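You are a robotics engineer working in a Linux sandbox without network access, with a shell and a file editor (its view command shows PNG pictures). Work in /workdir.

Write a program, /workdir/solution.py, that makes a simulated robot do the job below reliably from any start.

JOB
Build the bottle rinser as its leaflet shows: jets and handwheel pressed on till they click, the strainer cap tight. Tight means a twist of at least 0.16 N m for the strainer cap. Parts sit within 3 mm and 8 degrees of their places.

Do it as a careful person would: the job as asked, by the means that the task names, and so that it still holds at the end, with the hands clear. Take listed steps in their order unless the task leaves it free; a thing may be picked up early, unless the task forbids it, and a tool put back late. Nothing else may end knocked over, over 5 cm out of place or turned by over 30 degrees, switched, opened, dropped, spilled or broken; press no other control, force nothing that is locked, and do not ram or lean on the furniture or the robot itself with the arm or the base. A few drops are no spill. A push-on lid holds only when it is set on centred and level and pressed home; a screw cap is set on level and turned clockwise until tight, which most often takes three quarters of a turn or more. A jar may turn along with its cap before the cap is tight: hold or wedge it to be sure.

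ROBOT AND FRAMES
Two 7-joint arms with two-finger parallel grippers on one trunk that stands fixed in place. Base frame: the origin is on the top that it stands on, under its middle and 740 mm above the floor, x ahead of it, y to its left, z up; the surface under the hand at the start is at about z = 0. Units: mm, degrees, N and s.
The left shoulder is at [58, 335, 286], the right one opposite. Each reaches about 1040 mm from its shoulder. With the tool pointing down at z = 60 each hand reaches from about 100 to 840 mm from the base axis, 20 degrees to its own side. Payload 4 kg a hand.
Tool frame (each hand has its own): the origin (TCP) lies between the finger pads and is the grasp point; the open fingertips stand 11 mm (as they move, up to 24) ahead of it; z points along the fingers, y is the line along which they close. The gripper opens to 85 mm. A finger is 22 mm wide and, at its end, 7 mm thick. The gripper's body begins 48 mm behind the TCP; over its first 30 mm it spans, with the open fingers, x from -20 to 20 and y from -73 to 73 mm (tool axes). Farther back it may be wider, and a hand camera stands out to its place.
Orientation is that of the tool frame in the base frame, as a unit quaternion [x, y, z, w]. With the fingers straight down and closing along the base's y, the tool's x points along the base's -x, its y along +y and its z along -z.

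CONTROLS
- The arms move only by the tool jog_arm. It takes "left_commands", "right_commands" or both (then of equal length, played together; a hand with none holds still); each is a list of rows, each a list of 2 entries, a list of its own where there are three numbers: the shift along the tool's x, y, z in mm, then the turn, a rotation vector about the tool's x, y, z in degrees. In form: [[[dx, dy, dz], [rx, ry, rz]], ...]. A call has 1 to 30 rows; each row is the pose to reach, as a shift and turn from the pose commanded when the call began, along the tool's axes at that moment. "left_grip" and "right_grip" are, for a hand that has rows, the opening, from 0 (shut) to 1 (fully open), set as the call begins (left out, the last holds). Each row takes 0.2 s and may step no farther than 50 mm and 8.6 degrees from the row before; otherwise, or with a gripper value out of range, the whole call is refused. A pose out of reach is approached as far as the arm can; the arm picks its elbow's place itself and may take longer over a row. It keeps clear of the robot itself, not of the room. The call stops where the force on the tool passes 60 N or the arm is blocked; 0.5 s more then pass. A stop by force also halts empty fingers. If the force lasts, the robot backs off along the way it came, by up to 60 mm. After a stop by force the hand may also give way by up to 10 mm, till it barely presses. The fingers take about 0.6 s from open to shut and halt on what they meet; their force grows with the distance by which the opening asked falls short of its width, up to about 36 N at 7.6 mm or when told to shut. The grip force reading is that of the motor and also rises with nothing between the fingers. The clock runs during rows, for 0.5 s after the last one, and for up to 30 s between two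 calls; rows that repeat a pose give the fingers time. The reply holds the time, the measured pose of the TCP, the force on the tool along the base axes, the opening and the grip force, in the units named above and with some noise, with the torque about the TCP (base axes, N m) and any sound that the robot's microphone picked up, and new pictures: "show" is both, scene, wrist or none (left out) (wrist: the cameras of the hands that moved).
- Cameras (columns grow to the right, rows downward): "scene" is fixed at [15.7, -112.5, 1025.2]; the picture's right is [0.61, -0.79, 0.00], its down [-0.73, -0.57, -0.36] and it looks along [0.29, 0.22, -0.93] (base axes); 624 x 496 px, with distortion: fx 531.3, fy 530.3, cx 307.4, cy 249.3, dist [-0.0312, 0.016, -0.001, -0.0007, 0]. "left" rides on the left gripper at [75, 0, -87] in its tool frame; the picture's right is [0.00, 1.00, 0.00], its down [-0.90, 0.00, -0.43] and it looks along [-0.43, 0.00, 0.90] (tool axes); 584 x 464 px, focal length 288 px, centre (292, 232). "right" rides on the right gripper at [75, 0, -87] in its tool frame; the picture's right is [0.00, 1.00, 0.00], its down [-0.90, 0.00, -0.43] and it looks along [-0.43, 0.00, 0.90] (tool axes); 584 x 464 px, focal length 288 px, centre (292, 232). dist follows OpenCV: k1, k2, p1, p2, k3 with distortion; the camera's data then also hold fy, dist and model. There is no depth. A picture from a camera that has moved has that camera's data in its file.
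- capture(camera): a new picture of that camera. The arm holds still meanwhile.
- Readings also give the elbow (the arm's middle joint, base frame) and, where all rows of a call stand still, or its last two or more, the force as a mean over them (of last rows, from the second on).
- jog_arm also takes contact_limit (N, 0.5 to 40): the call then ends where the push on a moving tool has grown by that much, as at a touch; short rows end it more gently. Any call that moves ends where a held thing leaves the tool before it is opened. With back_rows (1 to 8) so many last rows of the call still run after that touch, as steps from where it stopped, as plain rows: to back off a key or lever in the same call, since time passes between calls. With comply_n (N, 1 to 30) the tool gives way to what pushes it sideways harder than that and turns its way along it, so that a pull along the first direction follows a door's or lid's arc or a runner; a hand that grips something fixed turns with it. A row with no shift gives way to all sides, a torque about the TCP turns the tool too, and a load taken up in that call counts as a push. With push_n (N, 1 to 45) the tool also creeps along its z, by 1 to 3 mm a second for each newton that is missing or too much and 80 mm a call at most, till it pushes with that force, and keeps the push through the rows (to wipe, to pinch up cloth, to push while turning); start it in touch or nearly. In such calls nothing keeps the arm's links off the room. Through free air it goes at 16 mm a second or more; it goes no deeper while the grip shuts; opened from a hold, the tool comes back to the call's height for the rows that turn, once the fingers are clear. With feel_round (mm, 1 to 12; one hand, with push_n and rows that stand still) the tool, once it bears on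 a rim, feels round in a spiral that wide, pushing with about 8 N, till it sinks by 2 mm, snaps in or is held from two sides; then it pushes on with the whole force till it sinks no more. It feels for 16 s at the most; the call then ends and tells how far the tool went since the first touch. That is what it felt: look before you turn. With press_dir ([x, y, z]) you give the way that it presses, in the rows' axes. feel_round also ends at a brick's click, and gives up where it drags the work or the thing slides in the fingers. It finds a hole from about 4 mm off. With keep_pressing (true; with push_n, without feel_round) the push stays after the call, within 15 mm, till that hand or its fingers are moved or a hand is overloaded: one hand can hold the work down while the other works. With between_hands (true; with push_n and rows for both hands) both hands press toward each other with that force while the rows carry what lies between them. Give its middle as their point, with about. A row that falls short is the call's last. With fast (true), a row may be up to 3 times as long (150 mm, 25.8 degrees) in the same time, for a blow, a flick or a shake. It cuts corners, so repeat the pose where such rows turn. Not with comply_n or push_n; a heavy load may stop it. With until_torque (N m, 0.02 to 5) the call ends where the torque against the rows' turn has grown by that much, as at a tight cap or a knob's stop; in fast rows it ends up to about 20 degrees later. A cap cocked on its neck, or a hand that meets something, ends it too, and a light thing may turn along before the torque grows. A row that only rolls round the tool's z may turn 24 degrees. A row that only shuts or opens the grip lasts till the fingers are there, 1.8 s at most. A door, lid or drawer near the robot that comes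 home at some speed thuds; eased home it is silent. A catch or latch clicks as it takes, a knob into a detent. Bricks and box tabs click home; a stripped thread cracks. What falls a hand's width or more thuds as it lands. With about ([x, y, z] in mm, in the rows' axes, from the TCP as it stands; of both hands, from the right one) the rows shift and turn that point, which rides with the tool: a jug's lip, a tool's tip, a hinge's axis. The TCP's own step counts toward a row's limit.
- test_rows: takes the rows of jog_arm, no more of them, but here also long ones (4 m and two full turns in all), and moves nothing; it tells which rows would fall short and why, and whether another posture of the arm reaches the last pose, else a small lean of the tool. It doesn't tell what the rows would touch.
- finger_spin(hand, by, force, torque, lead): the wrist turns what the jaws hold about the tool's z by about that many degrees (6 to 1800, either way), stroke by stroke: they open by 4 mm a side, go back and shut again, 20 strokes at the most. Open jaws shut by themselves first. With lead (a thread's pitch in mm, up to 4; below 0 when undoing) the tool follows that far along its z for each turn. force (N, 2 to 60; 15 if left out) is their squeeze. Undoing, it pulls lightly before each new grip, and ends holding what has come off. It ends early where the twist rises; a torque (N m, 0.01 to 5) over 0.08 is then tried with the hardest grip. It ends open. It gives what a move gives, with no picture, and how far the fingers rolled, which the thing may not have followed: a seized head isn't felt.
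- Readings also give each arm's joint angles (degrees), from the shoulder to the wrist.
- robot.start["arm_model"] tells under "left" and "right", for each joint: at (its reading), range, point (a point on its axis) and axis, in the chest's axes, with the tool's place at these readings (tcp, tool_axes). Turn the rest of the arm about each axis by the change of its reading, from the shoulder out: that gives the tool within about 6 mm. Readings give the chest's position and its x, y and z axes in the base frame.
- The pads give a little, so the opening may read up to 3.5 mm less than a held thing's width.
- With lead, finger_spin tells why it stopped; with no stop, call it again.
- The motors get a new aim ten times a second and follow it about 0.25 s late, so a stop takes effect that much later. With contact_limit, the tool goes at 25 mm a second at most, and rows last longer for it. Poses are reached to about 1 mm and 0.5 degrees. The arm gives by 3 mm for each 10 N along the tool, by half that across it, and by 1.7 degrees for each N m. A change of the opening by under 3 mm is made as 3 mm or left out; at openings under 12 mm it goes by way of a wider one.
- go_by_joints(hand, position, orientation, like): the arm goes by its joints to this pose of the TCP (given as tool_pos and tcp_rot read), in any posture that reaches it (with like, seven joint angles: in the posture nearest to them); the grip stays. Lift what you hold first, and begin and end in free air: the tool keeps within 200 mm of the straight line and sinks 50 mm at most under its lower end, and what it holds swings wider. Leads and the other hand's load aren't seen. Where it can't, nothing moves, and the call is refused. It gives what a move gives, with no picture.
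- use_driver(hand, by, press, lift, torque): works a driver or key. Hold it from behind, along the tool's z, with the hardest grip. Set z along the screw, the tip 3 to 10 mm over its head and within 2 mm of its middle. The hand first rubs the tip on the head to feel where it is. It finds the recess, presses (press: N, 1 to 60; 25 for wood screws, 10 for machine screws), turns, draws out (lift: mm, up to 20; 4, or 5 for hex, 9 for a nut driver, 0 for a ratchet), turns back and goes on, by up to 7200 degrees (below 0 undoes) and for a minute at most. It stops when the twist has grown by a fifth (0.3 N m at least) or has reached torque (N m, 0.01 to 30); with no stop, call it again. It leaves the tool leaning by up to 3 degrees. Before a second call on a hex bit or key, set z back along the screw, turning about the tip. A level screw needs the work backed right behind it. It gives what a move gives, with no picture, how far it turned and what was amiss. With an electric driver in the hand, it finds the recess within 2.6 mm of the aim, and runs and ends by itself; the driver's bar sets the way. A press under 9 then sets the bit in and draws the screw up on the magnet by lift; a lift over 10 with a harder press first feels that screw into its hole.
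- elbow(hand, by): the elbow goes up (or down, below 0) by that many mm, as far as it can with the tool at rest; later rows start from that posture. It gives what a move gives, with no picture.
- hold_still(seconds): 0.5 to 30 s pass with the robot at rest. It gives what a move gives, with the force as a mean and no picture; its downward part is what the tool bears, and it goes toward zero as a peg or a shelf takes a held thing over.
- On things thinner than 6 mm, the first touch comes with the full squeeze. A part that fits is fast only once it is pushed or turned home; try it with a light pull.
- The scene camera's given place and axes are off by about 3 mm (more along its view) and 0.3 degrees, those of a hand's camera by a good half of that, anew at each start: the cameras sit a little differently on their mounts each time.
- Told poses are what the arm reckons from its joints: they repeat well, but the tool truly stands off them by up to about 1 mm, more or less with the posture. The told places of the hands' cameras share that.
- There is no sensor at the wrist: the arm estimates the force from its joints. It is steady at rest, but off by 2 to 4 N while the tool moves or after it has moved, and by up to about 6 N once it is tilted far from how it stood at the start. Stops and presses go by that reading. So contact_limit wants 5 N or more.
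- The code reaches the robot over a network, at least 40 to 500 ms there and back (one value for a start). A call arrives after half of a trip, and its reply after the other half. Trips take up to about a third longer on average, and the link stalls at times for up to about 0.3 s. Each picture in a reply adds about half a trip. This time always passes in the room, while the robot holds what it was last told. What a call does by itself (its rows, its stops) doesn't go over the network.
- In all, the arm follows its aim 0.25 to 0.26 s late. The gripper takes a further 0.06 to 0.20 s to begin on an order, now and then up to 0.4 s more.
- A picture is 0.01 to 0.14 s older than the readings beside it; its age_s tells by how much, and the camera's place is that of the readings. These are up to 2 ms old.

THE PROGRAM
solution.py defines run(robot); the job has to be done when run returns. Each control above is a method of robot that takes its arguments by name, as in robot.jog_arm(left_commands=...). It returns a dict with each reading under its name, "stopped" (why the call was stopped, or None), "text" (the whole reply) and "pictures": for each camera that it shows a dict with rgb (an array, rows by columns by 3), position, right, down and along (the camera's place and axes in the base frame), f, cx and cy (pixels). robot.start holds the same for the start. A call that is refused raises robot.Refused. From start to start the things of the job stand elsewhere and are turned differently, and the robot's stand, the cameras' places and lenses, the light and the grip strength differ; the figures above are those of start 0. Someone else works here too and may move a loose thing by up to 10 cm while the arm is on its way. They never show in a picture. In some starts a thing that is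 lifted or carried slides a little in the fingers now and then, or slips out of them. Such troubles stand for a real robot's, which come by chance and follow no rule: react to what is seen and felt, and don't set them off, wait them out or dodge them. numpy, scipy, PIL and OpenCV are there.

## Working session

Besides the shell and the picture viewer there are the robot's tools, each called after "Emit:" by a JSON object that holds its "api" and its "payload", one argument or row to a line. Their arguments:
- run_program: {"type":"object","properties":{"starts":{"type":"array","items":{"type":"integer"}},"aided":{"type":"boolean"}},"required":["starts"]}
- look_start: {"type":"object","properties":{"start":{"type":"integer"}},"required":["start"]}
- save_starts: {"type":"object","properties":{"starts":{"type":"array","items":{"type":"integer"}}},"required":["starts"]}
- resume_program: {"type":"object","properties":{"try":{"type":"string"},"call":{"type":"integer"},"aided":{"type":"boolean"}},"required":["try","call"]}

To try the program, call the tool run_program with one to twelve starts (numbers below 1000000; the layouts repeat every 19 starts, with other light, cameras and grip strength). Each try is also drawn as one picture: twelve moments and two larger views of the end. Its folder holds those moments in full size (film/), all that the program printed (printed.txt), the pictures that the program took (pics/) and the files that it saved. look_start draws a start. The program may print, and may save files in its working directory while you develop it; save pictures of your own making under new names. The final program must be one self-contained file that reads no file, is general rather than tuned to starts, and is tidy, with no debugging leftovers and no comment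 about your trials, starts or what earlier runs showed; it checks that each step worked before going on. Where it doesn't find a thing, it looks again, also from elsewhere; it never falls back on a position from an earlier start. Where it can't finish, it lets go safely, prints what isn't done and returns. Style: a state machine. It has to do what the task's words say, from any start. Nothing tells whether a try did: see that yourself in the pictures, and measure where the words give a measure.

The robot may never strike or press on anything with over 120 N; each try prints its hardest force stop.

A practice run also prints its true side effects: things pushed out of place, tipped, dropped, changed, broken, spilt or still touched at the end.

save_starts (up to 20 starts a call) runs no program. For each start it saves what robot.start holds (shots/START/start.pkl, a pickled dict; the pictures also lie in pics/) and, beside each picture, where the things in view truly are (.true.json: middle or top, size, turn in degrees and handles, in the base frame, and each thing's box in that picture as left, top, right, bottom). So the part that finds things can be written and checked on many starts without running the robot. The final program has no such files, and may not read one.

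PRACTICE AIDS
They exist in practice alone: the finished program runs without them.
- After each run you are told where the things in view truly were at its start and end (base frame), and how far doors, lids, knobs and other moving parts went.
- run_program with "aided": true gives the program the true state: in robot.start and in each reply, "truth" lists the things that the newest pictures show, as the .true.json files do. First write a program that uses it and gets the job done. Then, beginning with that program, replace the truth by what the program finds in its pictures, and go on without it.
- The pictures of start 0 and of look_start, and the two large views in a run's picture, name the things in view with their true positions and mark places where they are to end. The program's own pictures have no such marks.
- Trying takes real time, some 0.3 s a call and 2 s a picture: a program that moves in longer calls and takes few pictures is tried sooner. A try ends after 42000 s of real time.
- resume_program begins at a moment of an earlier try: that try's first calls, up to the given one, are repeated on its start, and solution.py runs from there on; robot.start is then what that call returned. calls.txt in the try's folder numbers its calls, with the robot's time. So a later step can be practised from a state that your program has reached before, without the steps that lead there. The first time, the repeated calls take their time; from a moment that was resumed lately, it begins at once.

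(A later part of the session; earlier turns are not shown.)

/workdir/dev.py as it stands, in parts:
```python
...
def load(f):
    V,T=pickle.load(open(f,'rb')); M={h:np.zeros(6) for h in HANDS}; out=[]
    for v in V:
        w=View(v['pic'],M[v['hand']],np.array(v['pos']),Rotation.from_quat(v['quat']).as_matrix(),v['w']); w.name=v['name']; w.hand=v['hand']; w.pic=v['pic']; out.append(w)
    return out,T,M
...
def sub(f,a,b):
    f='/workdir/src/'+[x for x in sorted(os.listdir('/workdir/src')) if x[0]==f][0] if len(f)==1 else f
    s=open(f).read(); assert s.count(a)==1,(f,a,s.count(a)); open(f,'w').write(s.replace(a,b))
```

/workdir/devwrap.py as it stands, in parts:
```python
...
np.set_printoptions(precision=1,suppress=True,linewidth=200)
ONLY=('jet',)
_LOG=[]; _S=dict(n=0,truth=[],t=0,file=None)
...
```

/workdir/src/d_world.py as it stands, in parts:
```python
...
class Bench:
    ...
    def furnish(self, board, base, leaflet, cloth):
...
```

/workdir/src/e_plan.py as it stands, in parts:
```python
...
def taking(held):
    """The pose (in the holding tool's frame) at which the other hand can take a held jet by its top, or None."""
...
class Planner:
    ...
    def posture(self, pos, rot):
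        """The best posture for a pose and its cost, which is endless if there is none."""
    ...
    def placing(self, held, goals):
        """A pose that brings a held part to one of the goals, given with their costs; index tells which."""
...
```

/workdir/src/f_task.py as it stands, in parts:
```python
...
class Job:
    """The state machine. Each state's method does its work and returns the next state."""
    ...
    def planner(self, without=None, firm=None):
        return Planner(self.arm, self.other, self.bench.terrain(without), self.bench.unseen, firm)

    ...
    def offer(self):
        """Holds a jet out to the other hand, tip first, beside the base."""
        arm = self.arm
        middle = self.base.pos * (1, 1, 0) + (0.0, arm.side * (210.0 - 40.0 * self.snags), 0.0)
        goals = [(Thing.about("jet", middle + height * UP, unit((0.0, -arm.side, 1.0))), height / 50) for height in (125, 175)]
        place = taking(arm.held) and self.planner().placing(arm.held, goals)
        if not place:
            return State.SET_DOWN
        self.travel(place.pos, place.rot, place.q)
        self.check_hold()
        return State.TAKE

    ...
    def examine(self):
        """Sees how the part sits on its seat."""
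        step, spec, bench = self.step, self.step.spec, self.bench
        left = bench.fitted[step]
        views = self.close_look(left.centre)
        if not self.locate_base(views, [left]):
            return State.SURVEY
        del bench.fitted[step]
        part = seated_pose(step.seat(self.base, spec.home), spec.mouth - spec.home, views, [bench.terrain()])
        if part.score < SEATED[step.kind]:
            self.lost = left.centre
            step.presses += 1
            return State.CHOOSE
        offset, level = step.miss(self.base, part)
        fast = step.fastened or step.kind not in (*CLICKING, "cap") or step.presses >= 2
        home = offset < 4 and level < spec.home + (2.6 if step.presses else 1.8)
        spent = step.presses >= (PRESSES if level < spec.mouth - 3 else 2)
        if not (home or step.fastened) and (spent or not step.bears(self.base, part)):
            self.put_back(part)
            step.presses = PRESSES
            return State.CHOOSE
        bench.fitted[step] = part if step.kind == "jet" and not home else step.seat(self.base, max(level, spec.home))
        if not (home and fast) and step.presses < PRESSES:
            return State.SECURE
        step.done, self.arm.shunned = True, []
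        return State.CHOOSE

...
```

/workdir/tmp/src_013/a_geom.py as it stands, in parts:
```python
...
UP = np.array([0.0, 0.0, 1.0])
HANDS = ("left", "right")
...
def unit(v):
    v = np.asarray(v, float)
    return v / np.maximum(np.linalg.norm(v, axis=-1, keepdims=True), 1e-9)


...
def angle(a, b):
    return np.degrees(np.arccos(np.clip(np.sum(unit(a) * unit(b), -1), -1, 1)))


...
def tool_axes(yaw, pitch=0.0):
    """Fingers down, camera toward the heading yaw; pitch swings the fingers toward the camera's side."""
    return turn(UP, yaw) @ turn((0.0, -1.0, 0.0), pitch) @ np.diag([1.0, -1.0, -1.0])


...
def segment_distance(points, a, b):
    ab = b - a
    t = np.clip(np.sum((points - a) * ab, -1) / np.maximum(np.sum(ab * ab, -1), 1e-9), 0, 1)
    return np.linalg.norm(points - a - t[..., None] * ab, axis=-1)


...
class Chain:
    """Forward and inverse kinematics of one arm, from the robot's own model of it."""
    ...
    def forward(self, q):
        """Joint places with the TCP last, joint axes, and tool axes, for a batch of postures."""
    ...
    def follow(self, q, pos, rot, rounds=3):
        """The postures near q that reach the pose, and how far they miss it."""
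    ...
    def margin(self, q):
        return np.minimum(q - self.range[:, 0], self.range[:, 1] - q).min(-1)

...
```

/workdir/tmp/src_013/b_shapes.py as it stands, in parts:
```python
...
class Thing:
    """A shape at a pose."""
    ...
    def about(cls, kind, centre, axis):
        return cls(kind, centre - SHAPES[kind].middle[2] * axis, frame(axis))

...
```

View /workdir/runs/014_start4/film.png

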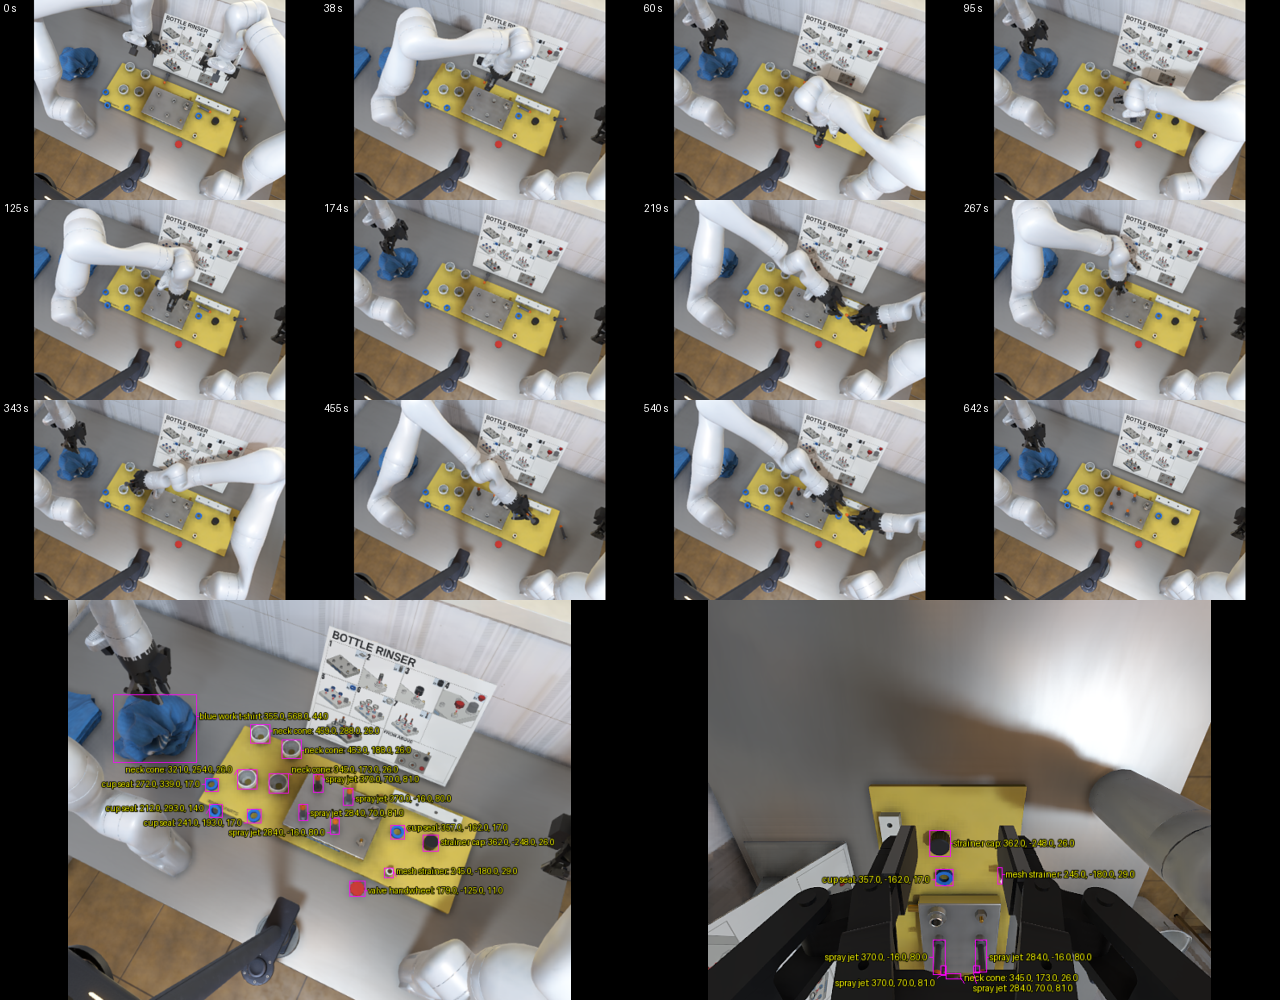

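```bash
cd /workdir && cat > tmp/rf.py <<'E'
from dev import *
np.set_printoptions(precision=0,suppress=True,linewidth=200)
rows=[]
for run in sorted(glob.glob('runs/014*'))+['runs/013_start4','runs/013_start7']:
    s,c=pickle.load(open(f'{run}/calls.pkl','rb'))
    ch={h:Chain(s['arm_model'][h],np.array(s['chest position'])) for h in HANDS}
    last=s
    for i,(n,k,r) in enumerate(c):
        if n=='go_by_joints':
            h=k['hand']; q0=np.array(last[h+'_joint angles']); q1=np.array(k['like'])
            q=np.linspace(q0,q1,60); pl,_,rot=ch[h].forward(q); p=pl[:,7]
            dev=segment_distance(p,p[0],p[-1]).max(); sink=min(p[0,2],p[-1,2])-p[:,2].min()
            rows.append((isinstance(r,str),run[5:],i+1,h[0],dev,sink,p[0],p[-1],q0,q1,angle(rot[0,:,2],-UP),angle(rot[-1,:,2],-UP),angle(rot[:,:,2],-UP).max(),last[h+'_gripper_width'],last[h+'_grip_force']))
        if not isinstance(r,str) and 'left_tool_pos' in r: last=r
ref=[r for r in rows if r[0]]
for r in ref[:13]+ref[-24:-18]: print(r[1],r[2],r[3],'dev %d sink %d'%r[4:6],r[6],r[7],r[8],r[9],'lean %d %d max %d'%r[10:13],r[13:])
print('ok: max dev',sorted(round(r[4]) for r in rows if not r[0])[-8:],'max sink',sorted(round(r[5]) for r in rows if not r[0])[-8:])
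print('ok holding, big lean change'); 
for r in sorted([r for r in rows if not r[0] and r[14]>5],key=lambda r:-r[4])[:8]: print(r[1],r[2],r[3],'dev %d sink %d'%r[4:6],r[6],r[7],r[8],r[9],'lean %d %d max %d'%r[10:13])
E
python3 - < tmp/rf.py
```

```text
014_start3 113 l dev 64 sink 18 [ 326. -188.  149.] [278.  71. 159.] [ 13.  48. -54. 113. -72.  -6. -62.] [ 50.  15.  -0. 120.   1.  43. -23.] lean 45 1 max 45 (13.6, 46.6)
014_start3 114 l dev 31 sink 0 [ 326. -188.  149.] [290.   6. 196.] [ 13.  48. -54. 113. -72.  -6. -62.] [ 32.  16. -13. 113. -16.  45. -27.] lean 45 16 max 45 (13.6, 46.6)
014_start3 148 r dev 27 sink 0 [494. -84.  93.] [ 331. -228.  134.] [  26.   41.    4.   89.  -14.   54. -157.] [-13.  26.   0. 126. -39.  54. 139.] lean 9 36 max 36 (12.8, 46.6)
014_start3 163 l dev 33 sink 0 [ 327. -186.  148.] [369. -14. 201.] [ 13.  48. -53. 113. -66.  -5. -75.] [ 48.  26.  -0.  93.   0.  60. -20.] lean 45 0 max 45 (13.6, 46.3)
014_start3 164 l dev 24 sink 0 [ 327. -186.  148.] [359. -57. 198.] [ 13.  48. -53. 113. -66.  -5. -75.] [ 31.  27. -13.  96. -16.  52. -29.] lean 45 19 max 46 (13.6, 46.3)
014_start3 213 l dev 80 sink 17 [ 327. -187.  148.] [282. -14. 158.] [ 14.  47. -53. 113. -73.  -5. -67.] [ 57.  23.  -0. 107.   1.  49. -29.] lean 44 0 max 44 (13.2, 46.6)
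014_start3 214 l dev 44 sink 0 [ 327. -187.  148.] [293. -58. 196.] [ 14.  47. -53. 113. -73.  -5. -67.] [ 37.  23. -13. 104. -17.  49. -33.] lean 44 18 max 46 (13.2, 46.6)
014_start4 81 l dev 30 sink 15 [ 326. -187.  148.] [369.  72. 159.] [ 16.  45. -48. 113. -67.  -2. -75.] [ 40.  22.  -0. 109.   0.  47. -12.] lean 44 1 max 44 (13.6, 36.0)
014_start4 82 l dev 15 sink 0 [ 326. -187.  148.] [358.   7. 196.] [ 16.  45. -48. 113. -67.  -2. -75.] [ 27.  21. -12. 106. -16.  47. -23.] lean 44 17 max 44 (13.6, 36.0)
014_start4 130 r dev 26 sink 0 [330. 188. 150.] [359.  36. 199.] [ 16.  44. -48. 112. -72.  -2. -70.] [ 30.  26. -12.  99. -18.  52. -68.] lean 44 19 max 45 (13.2, 35.7)
014_start4 131 r dev 50 sink 0 [330. 188. 150.] [359.  36. 259.] [ 16.  44. -48. 112. -72.  -2. -70.] [ 31.  21. -11.  93. -17.  61. -71.] lean 44 19 max 47 (13.2, 35.7)
014_start4 223 l dev 80 sink 16 [ 329. -188.  147.] [285. -15. 159.] [ 12.  49. -54. 113. -74.  -6. -57.] [ 56.  24.   0. 105.  -1.  51. -27.] lean 45 1 max 45 (13.2, 36.5)
014_start4 224 l dev 44 sink 0 [ 329. -188.  147.] [296. -58. 196.] [ 12.  49. -54. 113. -74.  -6. -57.] [ 36.  24. -13. 102. -18.  50. -29.] lean 45 19 max 47 (13.2, 36.5)
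013_start4 722 r dev 53 sink 0 [ 310. -222.   84.] [376. -34. 336.] [  48.   40.   47.  117.  -33.   64. -159.] [  4.  27.   1. 107. -64.  89. -42.] lean 24 70 max 70 (12.8, 35.8)
013_start7 72 r dev 13 sink 0 [ 125. -132.  142.] [210. -85. 320.] [ -31.  -44. -166.  141.   49.   54.  173.] [ 34. -32. -43. 138.  27.  33. 165.] lean 64 49 max 66 (16.3, 18.2)
013_start7 76 r dev 28 sink 0 [ 169. -106.  257.] [299. -26. 143.] [   1.  -13. -115.  142.   52.   58.  143.] [ 67.  25.  -3. 114.  31.  48.  60.] lean 55 21 max 55 (16.3, 17.8)
013_start7 77 r dev 3 sink 0 [ 169. -106.  257.] [234. -65. 240.] [   1.  -13. -115.  142.   52.   58.  143.] [ 24.   1. -57. 127.  36.  49. 117.] lean 55 27 max 55 (16.3, 17.8)
013_start7 78 r dev 14 sink 0 [ 169. -106.  257.] [266. -46. 212.] [   1.  -13. -115.  142.   52.   58.  143.] [ 44.  12. -31. 118.  32.  53.  91.] lean 55 19 max 55 (16.3, 17.8)
013_start7 79 r dev 23 sink 0 [ 169. -106.  257.] [299. -26. 183.] [   1.  -13. -115.  142.   52.   58.  143.] [ 66.  21.  -4. 111.  28.  55.  65.] lean 55 21 max 55 (16.3, 17.8)
ok: max dev [111, 113, 115, 120, 125, 135, 138, 143] max sink [13, 14, 14, 15, 16, 16, 19, 25]
ok holding, big lean change
014_start4 67 r dev 104 sink 0 [ 400. -168.   87.] [ 330. -430.  300.] [-20.  35. -51. 131.  62.  19.  10.] [-20.  -2.   0. 109.   0.  72. -39.] lean 17 0 max 17
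013_start7 1092 r dev 101 sink 19 [ 419. -120.  331.] [ 464. -349.  125.] [-16.  34. -15.  95. -50.  92. 132.] [ 38.  27.  31. 121.  19.  29.  93.] lean 68 24 max 68
014_start4 226 l dev 71 sink 11 [ 328. -107.  187.] [285. -15. 159.] [  6.  33. -44. 121. -74.  12. -59.] [ 56.  24.   0. 105.  -1.  51. -27.] lean 45 1 max 45
014_start3 216 l dev 71 sink 12 [ 327. -106.  187.] [282. -14. 158.] [  6.  32. -45. 121. -72.  11. -70.] [ 57.  23.  -0. 107.   1.  49. -29.] lean 44 0 max 44
014_start3 116 l dev 63 sink 14 [ 328. -107.  188.] [278.  71. 159.] [  5.  33. -47. 121. -71.  10. -63.] [ 50.  15.  -0. 120.   1.  43. -23.] lean 45 1 max 45
013_start7 130 r dev 56 sink 0 [ 264. -378.  103.] [331. -41. 144.] [-36.  26. -24. 128.   8.  48. 160.] [ 23.  33. -17. 100.  -8.  60. 128.] lean 20 19 max 20
014_start4 178 l dev 52 sink 13 [ 326. -189.  149.] [285.  70. 161.] [ 18.  44. -46. 112. -66.  -0. -69.] [ 48.  17.   0. 117.  -1.  47. -19.] lean 44 1 max 44
013_start4 529 r dev 44 sink 0 [ 428. -277.  321.] [376.  53. 154.] [-19.  30.   0.  85. -35. 103.   8.] [ 18.  44.   1. 109. -72.  65. 150.] lean 50 59 max 61
```

```bash
cd /workdir && cat > tmp/t1.py <<'E'
from dev import *
import pickle
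class Rb:
    Refused=Exception
    def __init__(s,st): s.start=st
n=3
st=pickle.load(open(f'shots/{n}/start.pkl','rb')); J=Job(Rb(st)); S=pickle.load(open(f'tmp/state_{n}.pkl','rb'))
mk=lambda t:Thing(t[0],t[1],t[2])
J.bench.furnish(mk(S['board']),mk(S['base']),mk(S['leaflet']),S['cloth']); J.base=J.bench.base; J.bench.unseen=42.
h='right'
for yy,ax in ((210,(0,1,1)),(210,(0,1,1.4)),(170,(0,1,1.3)),(210,(0.35,1,1.2)),(210,(0.6,1,1.3)),(190,(0.3,1,1.4))):
  for pitch in (-90,-70,80,100):
    for a in J.arms.values():
        a.pos,a.rot=a.rest,tool_axes(90*a.side); J.arm=a; a.q=J.planner().posture(a.pos,a.rot)[0]; a.held=None
    J.arm=arm=J.arms[h]; rot=tool_axes(0.0,pitch).T
    arm.held=Thing('jet',np.array([0,0,24.5-7])-30*rot[:,2],rot); arm.width=13.6
    middle=J.base.pos*(1,1,0)+(0,arm.side*yy,0)
    goals=[(Thing.about("jet", middle + height * UP, unit(ax)), height / 50) for height in (125, 175)]
    p=J.planner().placing(arm.held,goals)
    arm.pos,arm.rot,arm.q=p.pos,p.rot,p.q
    hold=taking(arm.held); jet=arm.load(); pos,rot=arm.pos+arm.rot@hold.pos,arm.rot@hold.rot
    J.arm=t=J.other; t.width=42; pl=J.planner(); q,c=pl.posture(pos+150*jet.axis,rot)
    qq=q
    for d in range(140,-1,-10): qq,miss=t.chain.follow(qq,pos+d*jet.axis,rot,3)
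    back,mb=arm.chain.follow(arm.q,arm.pos-150*arm.rot[:,2],arm.rot,8)
    print(yy,ax,pitch,'give %.1f'%p.cost,p.index,p.q.round(),'back',arm.chain.margin(back).round(),'take',q.round()[4:6],qq[0].round()[4:6])
E
python3 - < tmp/t1.py
```

```text
210 (0, 1, 1) -90 give 3.2 0 [-21.  32.   0. 129. -47.  57. -26.] back [33.] take [-60.  29.] [-73.  -8.]
210 (0, 1, 1) -70 give 3.1 0 [-30.  19. -30. 134. -30.  33. -63.] back [27.] take [-59.  30.] [-72.  -6.]
210 (0, 1, 1) 80 give 3.5 0 [-12.  27.   0. 127. -39.  54. 139.] back [35.] take [-60.  29.] [-73.  -7.]
210 (0, 1, 1) 100 give 3.8 0 [-52.  43. -30. 132. -43.  44. 155.] back [29.] take [-60.  29.] [-73.  -7.]
210 (0, 1, 1.4) -90 give 3.3 0 [-26.  39.   0. 128. -49.  63. -17.] back [30.] take [-27.  34.] [-24.  14.]
210 (0, 1, 1.4) -70 give 3.3 0 [-34.  24. -24. 135. -42.  38. -42.] back [26.] take [-27.  35.] [-23.  14.]
210 (0, 1, 1.4) 80 give 3.6 0 [-19.  33.   0. 126. -44.  59. 151.] back [32.] take [-27.  34.] [-23.  14.]
210 (0, 1, 1.4) 100 give 3.8 0 [  -0.   58.   49.  132.  -62.  100. -162.] back [6.] take [-27.  34.] [-23.  14.]
170 (0, 1, 1.3) -90 give 3.3 0 [-19.  37.   0. 131. -56.  59. -18.] back [30.] take [-35.  34.] [-33.   9.]
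170 (0, 1, 1.3) -70 give 3.1 0 [ -3.  25.   0. 128. -43.  49. -46.] back [34.] take [-35.  35.] [-31.  10.]
170 (0, 1, 1.3) 80 give 3.6 0 [-11.  31.   0. 128. -49.  55. 148.] back [33.] take [-35.  34.] [-32.   9.]
170 (0, 1, 1.3) 100 give 4.0 0 [-32.  48. -14. 125. -49.  60. 159.] back [26.] take [-35.  34.] [-32.   9.]
210 (0.35, 1, 1.2) -90 give 3.8 0 [-40.  36. -17. 133. -48.  50. -35.] back [29.] take [-40.  52.] [-45.  31.]
210 (0.35, 1, 1.2) -70 give 3.6 0 [-32.  21. -27. 135. -37.  35. -65.] back [26.] take [-40.  53.] [-44.  32.]
210 (0.35, 1, 1.2) 80 give 3.9 0 [-18.  29.   0. 129. -45.  55. 137.] back [34.] take [-40.  52.] [-45.  31.]
210 (0.35, 1, 1.2) 100 give 4.3 0 [-32.  44.   0. 129. -52.  65. 159.] back [26.] take [-40.  52.] [-45.  31.]
210 (0.6, 1, 1.3) -90 give 4.1 0 [-28.  37.   0. 132. -53.  59. -32.] back [30.] take [-36.  65.] [-41.  45.]
210 (0.6, 1, 1.3) -70 give 3.7 0 [-31.  24. -24. 133. -36.  40. -71.] back [29.] take [-36.  66.] [-40.  46.]
210 (0.6, 1, 1.3) 80 give 4.3 0 [-20.  32.   0. 127. -45.  58. 132.] back [32.] take [-36.  65.] [-40.  45.]
210 (0.6, 1, 1.3) 100 give 4.7 0 [-33.  47.   0. 129. -53.  66. 155.] back [29.] take [-36.  65.] [-40.  45.]
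190 (0.3, 1, 1.4) -90 give 3.8 0 [-25.  39.   0. 133. -56.  60. -21.] back [29.] take [-33.  51.] [-35.  29.]
190 (0.3, 1, 1.4) -70 give 3.4 0 [-10.  26.   0. 128. -43.  52. -49.] back [34.] take [-33.  52.] [-35.  30.]
190 (0.3, 1, 1.4) 80 give 3.9 0 [-17.  32.   0. 129. -49.  57. 144.] back [33.] take [-33.  51.] [-35.  29.]
190 (0.3, 1, 1.4) 100 give 4.4 0 [-39.  49. -13. 128. -50.  60. 157.] back [29.] take [-33.  51.] [-35.  29.]
```

```bash
cd /workdir && python3 - <<'E'
from dev import sub
sub('f','''        goals = [(Thing.about("jet", middle + height * UP, unit((0.0, -arm.side, 1.0))), height / 50) for height in (125, 175)]
''','''        axis = unit((0.25, -arm.side, 1.15))
        goals = [(Thing.about("jet", middle + height * UP, axis), height / 50) for height in (125, 175)]
''')
sub('f','''level < spec.home + (2.6 if step.presses else 1.8)''','''level < spec.home + (5.0 if step.fastened else 2.6 if step.presses else 1.8)''')
sub('/workdir/devwrap.py',"ONLY=('jet',)","ONLY=()")
E
./mk; rm -rf tmp/src_015; cp -r src tmp/src_015; df -h /workdir | tail -1; du -sh runs
```

```text
2177 solution.py
/dev/vda        252G  3.0G   79G   4% /
1.6G	runs
```

Emit:
{"api": "run_program", "payload": {
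  "starts": [0,1,7,16,5],
  "aided": true
}}

```text
start 0: the program ran to its end; ended at 1229 s after 629 calls; force stops 1, the hardest at 60 N; side effects: none; picture: runs/015_start0/film.png
truly, at the start (base frame, mm): cup seal middle [249.0, 340.0, 17.0], turned 168.0 degrees; neck cone middle [199.0, 167.0, 20.0], turned -79.0 degrees; cup seal middle [332.0, 367.0, 5.0], turned -138.0 degrees; neck cone middle [345.0, 173.0, 26.0], turned -90.0 degrees; cup seal middle [142.0, 293.0, 5.0], turned 113.0 degrees; neck cone middle [439.0, 308.0, 26.0], turned 117.0 degrees; cup seal middle [357.0, -162.0, 17.0], turned -90.0 degrees; neck cone middle [439.0, 185.0, 26.0], turned -19.0 degrees; mesh strainer middle [299.0, -308.0, 29.0], turned 36.0 degrees; spray jet middle [514.0, 29.0, 10.0], turned -159.0 degrees; spray jet middle [445.0, -182.0, 57.0], turned -90.0 degrees; spray jet middle [394.0, -312.0, 22.0], turned -128.0 degrees; spray jet middle [342.0, -307.0, 22.0], turned 46.0 degrees; strainer cap middle [398.0, -231.0, 26.0], turned -105.0 degrees; valve handwheel middle [236.0, -160.0, 23.0], turned -74.0 degrees; rinser leaflet middle [631.0, 13.0, 133.0], turned -90.0 degrees
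truly, at the end (base frame, mm): neck cone middle [285.0, 70.0, 61.0], turned -55.0 degrees; cup seal middle [284.0, -16.0, 43.0], turned -120.0 degrees; neck cone middle [371.0, 70.0, 61.0], turned 20.0 degrees; cup seal middle [285.0, 69.0, 43.0], turned 126.0 degrees; neck cone middle [285.0, -16.0, 61.0], turned 39.0 degrees; cup seal middle [371.0, 70.0, 43.0], turned -172.0 degrees; neck cone middle [371.0, -16.0, 61.0], turned -84.0 degrees; spray jet middle [284.0, -16.0, 80.0], turned 60.0 degrees; spray jet middle [370.0, 70.0, 81.0], turned 16.0 degrees; spray jet middle [284.0, 70.0, 81.0], turned -108.0 degrees; spray jet middle [370.0, -16.0, 81.0], turned 99.0 degrees; strainer cap middle [372.0, -88.0, 64.0], turned -162.0 degrees; valve handwheel middle [285.0, -88.0, 59.0], turned 36.0 degrees; blue work t-shirt middle [355.0, 567.0, 44.0], its own corners (two of the hem, then the upper outer ends) [[450.0, 577.0, 5.0], [345.0, 548.0, 2.0], [435.0, 697.0, 12.0], [425.0, 508.0, 1.0]], the middle of its top edge [244.0, 600.0, 5.0], 12% lying open
the rinser is built
calls 629 t 1228.6 real 1848 cpu 92 {'survey': 1, 'choose': 16, 'inspect': 15, 'pick': 15, 'carry': 18, 'insert': 15, 'engage': 7, 'leave': 15, 'examine': 22, 'secure': 7, 'offer': 3, 'take': 3, 'finish': 1}

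start 1: the program ran to its end; ended at 1509 s after 651 calls; force stops 0; side effects: none; picture: runs/015_start1/film.png
truly, at the start (base frame, mm): cup seal middle [262.0, 280.0, 17.0], turned -81.0 degrees; neck cone middle [218.0, 378.0, 14.0], turned -129.0 degrees; cup seal middle [76.0, 185.0, 5.0], turned 92.0 degrees; neck cone middle [295.0, 173.0, 26.0], turned -90.0 degrees; cup seal middle [329.0, 339.0, 17.0], turned 4.0 degrees; neck cone middle [424.0, 287.0, 26.0], turned -93.0 degrees; cup seal middle [307.0, -162.0, 17.0], turned -90.0 degrees; neck cone middle [380.0, 173.0, 26.0], turned -90.0 degrees; mesh strainer middle [233.0, -176.0, 29.0], turned 85.0 degrees; spray jet middle [359.0, -172.0, 22.0], turned 142.0 degrees; spray jet middle [407.0, -37.0, 22.0], turned 150.0 degrees; spray jet middle [355.0, -237.0, 22.0], turned 130.0 degrees; spray jet middle [276.0, -297.0, 22.0], turned -141.0 degrees; strainer cap middle [274.0, -377.0, 17.0], turned -3.0 degrees; valve handwheel middle [185.0, -220.0, 23.0], turned -13.0 degrees; rinser leaflet middle [560.0, -95.0, 133.0], turned -87.0 degrees
truly, at the end (base frame, mm): neck cone middle [235.0, 70.0, 61.0], turned -119.0 degrees; cup seal middle [235.0, 70.0, 43.0], turned 122.0 degrees; neck cone middle [320.0, 70.0, 61.0], turned 41.0 degrees; cup seal middle [234.0, -16.0, 43.0], turned -46.0 degrees; neck cone middle [320.0, -16.0, 61.0], turned 112.0 degrees; cup seal middle [320.0, 70.0, 43.0], turned -50.0 degrees; neck cone middle [234.0, -16.0, 61.0], turned -102.0 degrees; spray jet middle [320.0, -16.0, 80.0], turned 168.0 degrees; spray jet middle [234.0, -16.0, 80.0], turned 148.0 degrees; spray jet middle [320.0, 70.0, 81.0], turned 151.0 degrees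; spray jet middle [234.0, 70.0, 80.0], turned 139.0 degrees; strainer cap middle [322.0, -88.0, 64.0], turned -105.0 degrees; valve handwheel middle [235.0, -88.0, 59.0], turned 56.0 degrees; blue work t-shirt middle [305.0, 568.0, 44.0], its own corners (two of the hem, then the upper outer ends) [[399.0, 577.0, 5.0], [294.0, 548.0, 2.0], [385.0, 697.0, 12.0], [374.0, 508.0, 1.0]], the middle of its top edge [194.0, 600.0, 5.0], 12% lying open
pick: the handwheel isn't where it was
offer: stopped (right hand): the held thing left the tool; the commanded pose is now the measured one
recover: the jet isn't in the fingers
the rinser is built
calls 651 t 1508.9 real 2200 cpu 88 {'survey': 1, 'choose': 21, 'inspect': 18, 'pick': 17, 'carry': 20, 'insert': 15, 'engage': 7, 'leave': 15, 'examine': 20, 'secure': 5, 'recover': 3, 'search': 2, 'offer': 5, 'take': 4, 'finish': 1}

start 7: the program ran to its end; ended at 1442 s after 641 calls; force stops 0; side effects: none; picture: runs/015_start7/film.png
truly, at the start (base frame, mm): cup seal middle [235.0, 237.0, 17.0], turned -1.0 degrees; neck cone middle [247.0, 368.0, 26.0], turned 29.0 degrees; cup seal middle [112.0, 185.0, 5.0], turned -120.0 degrees; neck cone middle [295.0, 223.0, 26.0], turned -90.0 degrees; cup seal middle [162.0, 335.0, 14.0], turned -112.0 degrees; neck cone middle [408.0, 349.0, 26.0], turned 20.0 degrees; cup seal middle [290.0, -132.0, 17.0], turned 140.0 degrees; neck cone middle [380.0, 223.0, 26.0], turned -90.0 degrees; mesh strainer middle [148.0, -127.0, 8.0], turned -84.0 degrees; spray jet middle [452.0, -36.0, 10.0], turned -2.0 degrees; spray jet middle [459.0, 94.0, 10.0], turned -24.0 degrees; spray jet middle [277.0, -254.0, 22.0], turned -36.0 degrees; spray jet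 middle [330.0, -269.0, 22.0], turned -94.0 degrees; strainer cap middle [302.0, -190.0, 26.0], turned -90.0 degrees; valve handwheel middle [184.0, -174.0, 23.0], turned -80.0 degrees; rinser leaflet middle [566.0, -27.0, 133.0], turned -90.0 degrees
truly, at the end (base frame, mm): neck cone middle [320.0, 119.0, 61.0], turned -1.0 degrees; neck cone middle [320.0, 34.0, 61.0], turned -111.0 degrees; cup seal middle [234.0, 120.0, 43.0], turned -104.0 degrees; neck cone middle [234.0, 120.0, 61.0], turned -76.0 degrees; cup seal middle [320.0, 121.0, 43.0], turned 120.0 degrees; neck cone middle [235.0, 34.0, 61.0], turned -116.0 degrees; spray jet middle [320.0, 34.0, 80.0], turned 43.0 degrees; spray jet middle [234.0, 34.0, 80.0], turned -16.0 degrees; spray jet middle [234.0, 120.0, 81.0], turned -86.0 degrees; spray jet middle [320.0, 120.0, 80.0], turned 150.0 degrees; strainer cap middle [322.0, -38.0, 64.0], turned -93.0 degrees; valve handwheel middle [235.0, -38.0, 59.0], turned 9.0 degrees; blue work t-shirt middle [305.0, 618.0, 44.0], its own corners (two of the hem, then the upper outer ends) [[399.0, 627.0, 5.0], [294.0, 598.0, 2.0], [385.0, 747.0, 12.0], [374.0, 558.0, 1.0]], the middle of its top edge [194.0, 650.0, 5.0], 12% lying open
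the rinser is built
calls 641 t 1441.6 real 1994 cpu 107 {'survey': 1, 'choose': 18, 'inspect': 17, 'pick': 17, 'set_down': 2, 'carry': 19, 'insert': 15, 'engage': 7, 'leave': 15, 'examine': 20, 'secure': 5, 'offer': 4, 'take': 4, 'finish': 1}

start 16: the program ran to its end; ended at 1494 s after 671 calls; force stops 0; side effects: none; picture: runs/015_start16/film.png
truly, at the start (base frame, mm): cup seal middle [199.0, 258.0, 5.0], turned 115.0 degrees; neck cone middle [285.0, 422.0, 26.0], turned -159.0 degrees; cup seal middle [393.0, 355.0, 17.0], turned -58.0 degrees; neck cone middle [336.0, 263.0, 26.0], turned 118.0 degrees; cup seal middle [258.0, 287.0, 17.0], turned -59.0 degrees; neck cone middle [450.0, 471.0, 22.0], turned 55.0 degrees; cup seal middle [480.0, 169.0, 15.0], turned -113.0 degrees; neck cone middle [470.0, 306.0, 26.0], turned -107.0 degrees; mesh strainer middle [262.0, -198.0, 29.0], turned 38.0 degrees; spray jet middle [502.0, -31.0, 10.0], turned -5.0 degrees; spray jet middle [320.0, -91.0, 22.0], turned -149.0 degrees; spray jet middle [384.0, -308.0, 10.0], turned -32.0 degrees; spray jet middle [329.0, -206.0, 22.0], turned -103.0 degrees; strainer cap middle [421.0, -221.0, 26.0], turned 13.0 degrees; valve handwheel middle [188.0, -75.0, 11.0], turned -10.0 degrees; rinser base middle [338.0, 100.0, 36.0], turned -90.0 degrees
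truly, at the end (base frame, mm): cup seal middle [284.0, 170.0, 43.0], turned 106.0 degrees; neck cone middle [370.0, 171.0, 61.0], turned -28.0 degrees; cup seal middle [370.0, 84.0, 43.0], turned -99.0 degrees; neck cone middle [370.0, 84.0, 61.0], turned -40.0 degrees; cup seal middle [371.0, 170.0, 43.0], turned -119.0 degrees; neck cone middle [285.0, 170.0, 61.0], turned 177.0 degrees; cup seal middle [284.0, 84.0, 43.0], turned 110.0 degrees; neck cone middle [284.0, 84.0, 61.0], turned -73.0 degrees; spray jet middle [285.0, 84.0, 81.0], turned 6.0 degrees; spray jet middle [284.0, 170.0, 80.0], turned 35.0 degrees; spray jet middle [370.0, 84.0, 80.0], turned -137.0 degrees; spray jet middle [370.0, 170.0, 80.0], turned 165.0 degrees; strainer cap middle [372.0, 12.0, 64.0], turned -51.0 degrees; valve handwheel middle [285.0, 12.0, 59.0], turned -45.0 degrees; blue work t-shirt middle [355.0, 668.0, 43.0], its own corners (two of the hem, then the upper outer ends) [[449.0, 677.0, 5.0], [344.0, 648.0, 2.0], [435.0, 797.0, 12.0], [424.0, 608.0, 1.0]], the middle of its top edge [244.0, 700.0, 5.0], 12% lying open; rinser base middle [338.0, 100.0, 36.0], turned -90.0 degrees
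carry: stopped (right hand): the held thing left the tool; the commanded pose is now the measured one
recover: the strainer isn't in the fingers
carry: stopped (right hand): the held thing left the tool; the commanded pose is now the measured one
recover: the strainer isn't in the fingers
offer: stopped (right hand): the held thing left the tool; the commanded pose is now the measured one
recover: the jet isn't in the fingers
the rinser is built
calls 671 t 1494.1 real 2145 cpu 121 {'survey': 1, 'choose': 22, 'inspect': 18, 'pick': 18, 'carry': 22, 'recover': 6, 'search': 3, 'insert': 15, 'engage': 7, 'leave': 15, 'examine': 20, 'secure': 5, 'offer': 5, 'take': 4, 'finish': 1}

start 5: the program ran to its end; ended at 1121 s after 600 calls; force stops 1, the hardest at 60 N; side effects: none; picture: runs/015_start5/film.png
truly, at the start (base frame, mm): cup seal middle [329.0, 305.0, 17.0], turned 24.0 degrees; neck cone middle [289.0, 416.0, 20.0], turned -165.0 degrees; cup seal middle [153.0, 418.0, 5.0], turned -153.0 degrees; neck cone middle [295.0, 223.0, 26.0], turned -90.0 degrees; cup seal middle [132.0, 195.0, 5.0], turned -85.0 degrees; neck cone middle [422.0, 328.0, 26.0], turned -115.0 degrees; cup seal middle [326.0, -137.0, 17.0], turned -178.0 degrees; neck cone middle [372.0, 234.0, 26.0], turned -169.0 degrees; mesh strainer middle [133.0, -73.0, 17.0], turned 83.0 degrees; spray jet middle [408.0, 172.0, 19.0], turned -92.0 degrees; spray jet middle [395.0, -132.0, 57.0], turned -90.0 degrees; spray jet middle [375.0, -264.0, 22.0], turned -132.0 degrees; spray jet middle [346.0, -309.0, 16.0], turned -143.0 degrees; strainer cap middle [278.0, -186.0, 26.0], turned -177.0 degrees; valve handwheel middle [266.0, -282.0, 23.0], turned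 88.0 degrees; rinser leaflet middle [578.0, 75.0, 133.0], turned -91.0 degrees
truly, at the end (base frame, mm): neck cone middle [234.0, 120.0, 61.0], turned 160.0 degrees; cup seal middle [234.0, 120.0, 43.0], turned 36.0 degrees; neck cone middle [320.0, 120.0, 61.0], turned -105.0 degrees; cup seal middle [234.0, 34.0, 43.0], turned -165.0 degrees; neck cone middle [320.0, 34.0, 61.0], turned -105.0 degrees; cup seal middle [320.0, 120.0, 43.0], turned -96.0 degrees; neck cone middle [234.0, 34.0, 61.0], turned -164.0 degrees; spray jet middle [320.0, 34.0, 81.0], turned 145.0 degrees; spray jet middle [320.0, 120.0, 80.0], turned 6.0 degrees; spray jet middle [234.0, 120.0, 81.0], turned -88.0 degrees; spray jet middle [234.0, 34.0, 80.0], turned -150.0 degrees; strainer cap middle [322.0, -38.0, 64.0], turned 136.0 degrees; valve handwheel middle [235.0, -38.0, 59.0], turned -152.0 degrees; blue work t-shirt middle [305.0, 617.0, 44.0], its own corners (two of the hem, then the upper outer ends) [[400.0, 627.0, 5.0], [295.0, 598.0, 2.0], [385.0, 747.0, 12.0], [375.0, 558.0, 1.0]], the middle of its top edge [194.0, 650.0, 5.0], 12% lying open
pick: the cap isn't where it was
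examine: no free way to the pose
carry: no free way to the pose
the rinser is built
calls 600 t 1121.1 real 1652 cpu 81 {'survey': 1, 'choose': 19, 'inspect': 17, 'pick': 16, 'carry': 18, 'insert': 15, 'engage': 7, 'leave': 15, 'examine': 21, 'recover': 3, 'secure': 5, 'offer': 2, 'take': 2, 'finish': 1}
```

```bash
cd /workdir; for s in 0 5; do n=$(grep "60 N" runs/015_start$s/log.txt | awk '{print $1}'); echo == $s; W=150 ./lg 015_start$s $((n-8)) $((n+8)); done; for s in 0 1 7 16 5; do echo == $s; grep -h "TROUBLE\|heard: [^s]" runs/015_start$s/log.txt | cut -c1-170; grep -c REFUSED runs/015_start$s/log.txt; done
```

```text
== 0
334 base True [329.1 -1.3 37.6] yaw 0.22 score 0.82
334 seated [ 1. -0.2 9.9] tilt 5.0 score 0.94 err [ 2.2 0.4 -1.3] tilt 5/0 0.1s
334 SECURE left seal [-43. 70.8]
335 jog l {grip0.27} [339.7, 96.6, 138.8] F [-0.7, -0.3, 0.5] w 22.8 
337 base True [329.2 -1.2 35.8] yaw -0.70 score 0.81
338 jog l {cl10} [287.2, 70.7, 87.5] F [-2.1, 1.6, 0.7] w 22.8 
339 jog l {cl7} [287.1, 69.4, 82.4] F [-0.5, 2.0, 0.5] w 22.8 ['row 5: touch
340 jog l {'push_n': 32} [287.3, 69.5, 78.6] F [0.0, 1.8, -0.6] w 22.8 ['row 5: the force on the tool passed its limit at 60 N (the readings are from 
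341 jog l [287.2, 69.6, 78.8] F [0.1, 1.8, -0.6] w 22.8 
342 jog l {'push_n': 39} [287.8, 69.5, 67.9] F [-3.4, 7.7, 38.3] w 24.0 
343 jog l [287.9, 69.1, 69.7] F [-3.7, 1.5, 5.4] w 23.2 
344 jog l [289.2, 69.2, 96.3] F [-0.9, 0.0, -0.6] w 22.8 
344 EXAMINE left seal [-43. 70.8]
348 base True [329.1 -1.6 38.5] yaw 0.18 score 0.85
348 seated [ 0.8 -0.8 -2.3] tilt 5.7 score 0.97 err [ 1.8 -0.4 -1.7] tilt 6/0 0.1s
348 CHOOSE left seal [-43. 70.8]
348 INSPECT left cone [ 43. -15.2]
== 5
307 base True [277.1 49.7 39.9] yaw 0.14 score 0.84
308 jog l {cl10} [235.1, 120.3, 89.3] F [0.8, -0.1, 0.4] w 22.9 
309 jog l {cl7} [235.0, 120.0, 80.3] F [0.3, -0.5, 0.9] w 22.9 ['row 7: touch
310 jog l {'push_n': 32} [234.8, 119.5, 67.8] F [0.0, 4.4, 34.0] w 24.0 
311 jog l [236.1, 117.9, 70.4] F [-1.5, 0.7, 0.6] w 22.9 ['row 2: LEFT
312 jog l [236.7, 118.5, 78.3] F [1.8, 1.0, -3.1] w 22.9 
313 jog l {'push_n': 39} [237.0, 117.2, 67.7] F [-1.3, 2.8, 37.5] w 24.0 
314 jog l [237.2, 117.5, 69.4] F [0.3, 2.7, 4.4] w 22.9 
315 jog l [237.4, 117.5, 70.3] F [1.7, 1.1, 2.7] w 22.9 ['row 2: the force on the tool passed its limit at 60 N (the readings are from after the ']
315 EXAMINE left seal [-43. 70.8]
315 !! TROUBLE no free way to the pose
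315 RECOVER left seal [-43. 70.8]
316 jog l [236.4, 116.8, 98.0] F [0.1, -2.0, -2.0] w 22.9 
316 CHOOSE left seal [-43. 70.8]
316 EXAMINE left seal [-43. 70.8]
320 base True [276.9 49.3 39.6] yaw 0.12 score 0.82
320 seated [-0.9 -0. -2.3] tilt 9.6 score 0.95 err [-0.3 -0.1 -0.6] tilt 10/0 0.1s
320 CHOOSE left seal [-43. 70.8]
320 INSPECT left cone [ 43. -15.2]
== 0
0
== 1
 125  423.1 !! TROUBLE the handwheel isn't where it was
 545 1259.1       go_ r  [326.9, -195.7, 165.8] F [-0.3, 1.5, 1.0] w 0.0 ['heard: thud', 'stopped (right hand): the held thing left the tool; the commanded pose is now th
 545 1259.1 !! TROUBLE stopped (right hand): the held thing left the tool; the commanded pose is now the measured one
 548 1262.2 !! TROUBLE the jet isn't in the fingers
1
== 7
2
== 16
  66  213.8 !! TROUBLE stopped (right hand): the held thing left the tool; the commanded pose is now the measured one
  69  216.7 !! TROUBLE the strainer isn't in the fingers
  93  259.5 !! TROUBLE stopped (right hand): the held thing left the tool; the commanded pose is now the measured one
  96  262.3 !! TROUBLE the strainer isn't in the fingers
 570 1267.4       go_ r  [335.3, -179.8, 150.2] F [-0.5, -1.4, 1.1] w 0.0 ['heard: thud', 'stopped (right hand): the held thing left the tool; the commanded pose is now t
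 570 1267.4 !! TROUBLE stopped (right hand): the held thing left the tool; the commanded pose is now the measured one
 573 1270.2 !! TROUBLE the jet isn't in the fingers
1
== 5
  85  221.1 !! TROUBLE the cap isn't where it was
 315  632.0 !! TROUBLE no free way to the pose
 481  882.1 !! TROUBLE no free way to the pose
8
```

```bash
cd /workdir && B=1 W=170 ./lg 015_start16 56 125 | grep -v "update" | head -40; echo; B=1 W=170 ./lg 015_start5 466 492; python3 - <<'E'
import pickle,numpy as np
np.set_printoptions(precision=0,suppress=True,linewidth=200)
for run in ('015_start5','015_start7'):
    s,c=pickle.load(open(f'runs/{run}/calls.pkl','rb'))
    last=None;prev=False
    for i,(n,k,r) in enumerate(c):
        if isinstance(r,str):
            h=k['hand']
            if not prev: print(run,'AT',np.array(last[h+'_tool_pos']),np.array(last[h+'_joint angles']),last[h+'_gripper_width'])
            print('   ',i+1,'refused ->',np.array(k['position']),np.array(k['like'])); prev=True
        else:
            if prev and n=='go_by_joints': print('   ',i+1,'ok ->',np.array(k['position']),np.array(k['like']),np.array(r[k['hand']+'_joint angles']))
            prev=False
            if 'left_tool_pos' in r: last=r
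E
```

```text
56 PICK right strainer [ 44.9 -87.7]
56 part [ 261.8 -197.8 29.2] 0.76 err [-0.2 0.2 0.2] tilt 0/0 setbacks 0 | grasp ('0.9', 'seat', 35.6, 'lean 19', '[-8.2 -0. 46.2]') 4.5s
65 held [-8.7 -0. 46.4] pitch 20.9 d [-0.4 -0. -0.2] 1.0 score 0.85 err [-0.1 0.5 -0.1] tilt 1/0 0.0s
66 go_ r [317.6, -99.8, 114.3] F [-1.6, -2.6, -1.8] w 14.0 ['stopped: LEFT
66 !! TROUBLE stopped: LEFT
69 held [-8.7 -0. 46.4] pitch 20.9 d [0. 0. 0.] 0.0 score 0.00 err [78.1 26.8 84.6] tilt 2/90 0.2s
69 !! TROUBLE the strainer isn't in the fingers
70 SEARCH right strainer [ 44.9 -87.7]
82 PICK right strainer [ 44.9 -87.7]
82 part [ 242.9 -133.7 22. ] 0.64 err [-0.1 0.3 2. ] tilt 88/90 setbacks 0 | grasp ('3.5', 'seat', 35.6, 'lean 32', '[-24.2 0. 36. ]') 3.3s
92 held [-23. 0.1 36.2] pitch 58.0 d [1.1 0.1 0. ] 2.0 score 0.77 err [ 1.1 -1.3 1.2] tilt 90/90 0.0s
93 go_ r [266.0, -144.6, 94.8] F [-0.6, -1.4, 0.6] w 14.0 ['stopped: LEFT
93 !! TROUBLE stopped: LEFT
96 held [-18.6 -0.1 33.7] pitch 80.1 d [ 4.4 -0.1 -2.5] 22.0 score 0.30 err [-47.7 13.9 69.7] tilt 113/90 0.2s
96 !! TROUBLE the strainer isn't in the fingers
97 SEARCH right strainer [ 44.9 -87.7]
109 PICK right strainer [ 44.9 -87.7]
109 part [ 299.6 -145.9 20.9] 0.65 err [-0.4 0.1 0.9] tilt 85/90 setbacks 0 | grasp ('8.5', 'seat', 22.6, 'lean 18', '[-26.3 0. 31.6]') 5.0s
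118 held [-27.4 0.2 30.6] pitch 74.1 d [-0.4 0.2 -1.1] 3.9 score 0.85 err [ 0.1 -0.6 1.2] tilt 89/90 0.0s
120 INSERT right strainer [ 44.9 -87.7]
121 held [-27.5 0.1 30.4] pitch 74.6 d [-0.1 -0.1 -0.2] 0.6 score 0.88 err [ 0.1 -0.5 0.3] tilt 1/1 0.0s
123 held [-27.5 -0.1 30.2] pitch 75.0 d [-0.1 -0.2 -0.2] 0.5 score 0.86 err [ 0.1 -0.6 0.8] tilt 0/0 0.0s
125 ENGAGE right strainer [ 44.9 -87.7]
125 LEAVE right strainer [ 44.9 -87.7]

468 held [24.7 0.4 73.7] pitch -29.2 d [-0.8 0.4 -0.2] 0.9 score 0.83 err [ 1.7 -0.4 0.7] tilt 93/94 0.0s
470 REFUSED go_by_joints it found no way there; nothing moved
471 REFUSED go_by_joints it found no way there; nothing moved
473 REFUSED go_by_joints it found no way there; nothing moved
475 REFUSED go_by_joints it found no way there; nothing moved
477 REFUSED go_by_joints it found no way there; nothing moved
479 REFUSED go_by_joints it found no way there; nothing moved
481 REFUSED go_by_joints it found no way there; nothing moved
481 !! TROUBLE no free way to the pose
484 held [24.6 0.2 73.9] pitch -29.1 d [-0.1 -0.2 0.2] 0.2 score 0.73 err [-0.6 -0.8 0.6] tilt 29/28 0.0s
485 REFUSED go_by_joints it found no way there; nothing moved
487 INSERT right jet [-43. 70.8]
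488 held [24.8 0.1 73.8] pitch -29.4 d [ 0.2 -0. -0.1] 0.3 score 0.76 err [-0.1 -0.1 1.2] tilt 0/1 0.0s
490 held [24.8 0.3 73.8] pitch -29.4 d [ 0.1 0.2 -0. ] 0.1 score 0.64 err [-0.1 -0.4 1.5] tilt 0/1 0.0s
492 jog r {cl7} [231.9, 106.4, 127.5] F [1.9, 0.1, 0.7] w 13.6 ['row 6: touch
492 ENGAGE right jet [-43. 70.8]
015_start5 AT [272.   5. 332.] [ 42.  -1. -38. 114.  38.  54. 119.] 13.6
    470 refused -> [232. 106. 163.] [ 75.  19.  15. 125. 122. -17.  73.]
    471 refused -> [232. 106. 163.] [ 75.  19.  15. 125. 122. -17.  73.]
015_start5 AT [283. -81. 356.] [ 43. -16. -22. 120.  24.  51. 141.] 13.6
    473 refused -> [232. 106. 163.] [ 75.  19.  15. 125. 122. -17.  73.]
    474 ok -> [257.  13. 360.] [ 69. -13. -13. 131.  61.  33. 107.] [ 67. -13. -14. 131.  60.  33. 108.]
015_start5 AT [257.  13. 360.] [ 67. -13. -14. 131.  60.  33. 108.] 13.6
    475 refused -> [232. 106. 163.] [ 75.  19.  15. 125. 122. -17.  73.]
015_start5 AT [271. -74. 377.] [ 74. -29.   0. 136.  48.  35. 130.] 13.6
    477 refused -> [232. 106. 163.] [ 75.  19.  15. 125. 122. -17.  73.]
    478 ok -> [261. -29. 364.] [ 74. -23.  -2. 140.  67.  26. 110.] [ 73. -23.  -3. 140.  66.  25. 111.]
015_start5 AT [261. -29. 363.] [ 73. -23.  -3. 140.  66.  25. 111.] 13.6
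    479 refused -> [232. 106. 163.] [ 75.  19.  15. 125. 122. -17.  73.]
015_start5 AT [ 276. -116.  383.] [ 85. -42.  10. 140.  52.  38. 136.] 13.6
    481 refused -> [232. 106. 163.] [ 75.  19.  15. 125. 122. -17.  73.]
015_start5 AT [ 277. -116.  403.] [ 86. -43.  10. 137.  50.  42. 139.] 13.6
    485 refused -> [231. 106. 164.] [ 24.  28. -53. 123.  61.  18. 139.]
    486 ok -> [254.  -5. 383.] [ 61. -16. -16. 122.  36.  41. 160.] [ 61. -16. -16. 123.  37.  40. 160.]
015_start7 AT [ 325. -240.  170.] [  8.  24.   0. 111. -10.  68. -50.] 12.9
    471 refused -> [ 282. -184.  127.] [-20.  45.   0. 129. -49.  66. 154.]
    472 ok -> [ 314. -226.  199.] [  2.  25.   0. 108. -19.  78.  -3.] [  1.  25.  -0. 108. -18.  78.  -3.]
015_start7 AT [407. -62. 230.] [ 43.  31.  12.  81.  -8.  82. -78.] 12.9
    562 refused -> [ 282. -187.  126.] [-21.  46.   0. 129. -49.  67. 155.]
    563 ok -> [376. -93. 244.] [ 30.  31.   9.  83. -18.  90. -27.] [ 30.  31.   8.  83. -18.  90. -28.]
```

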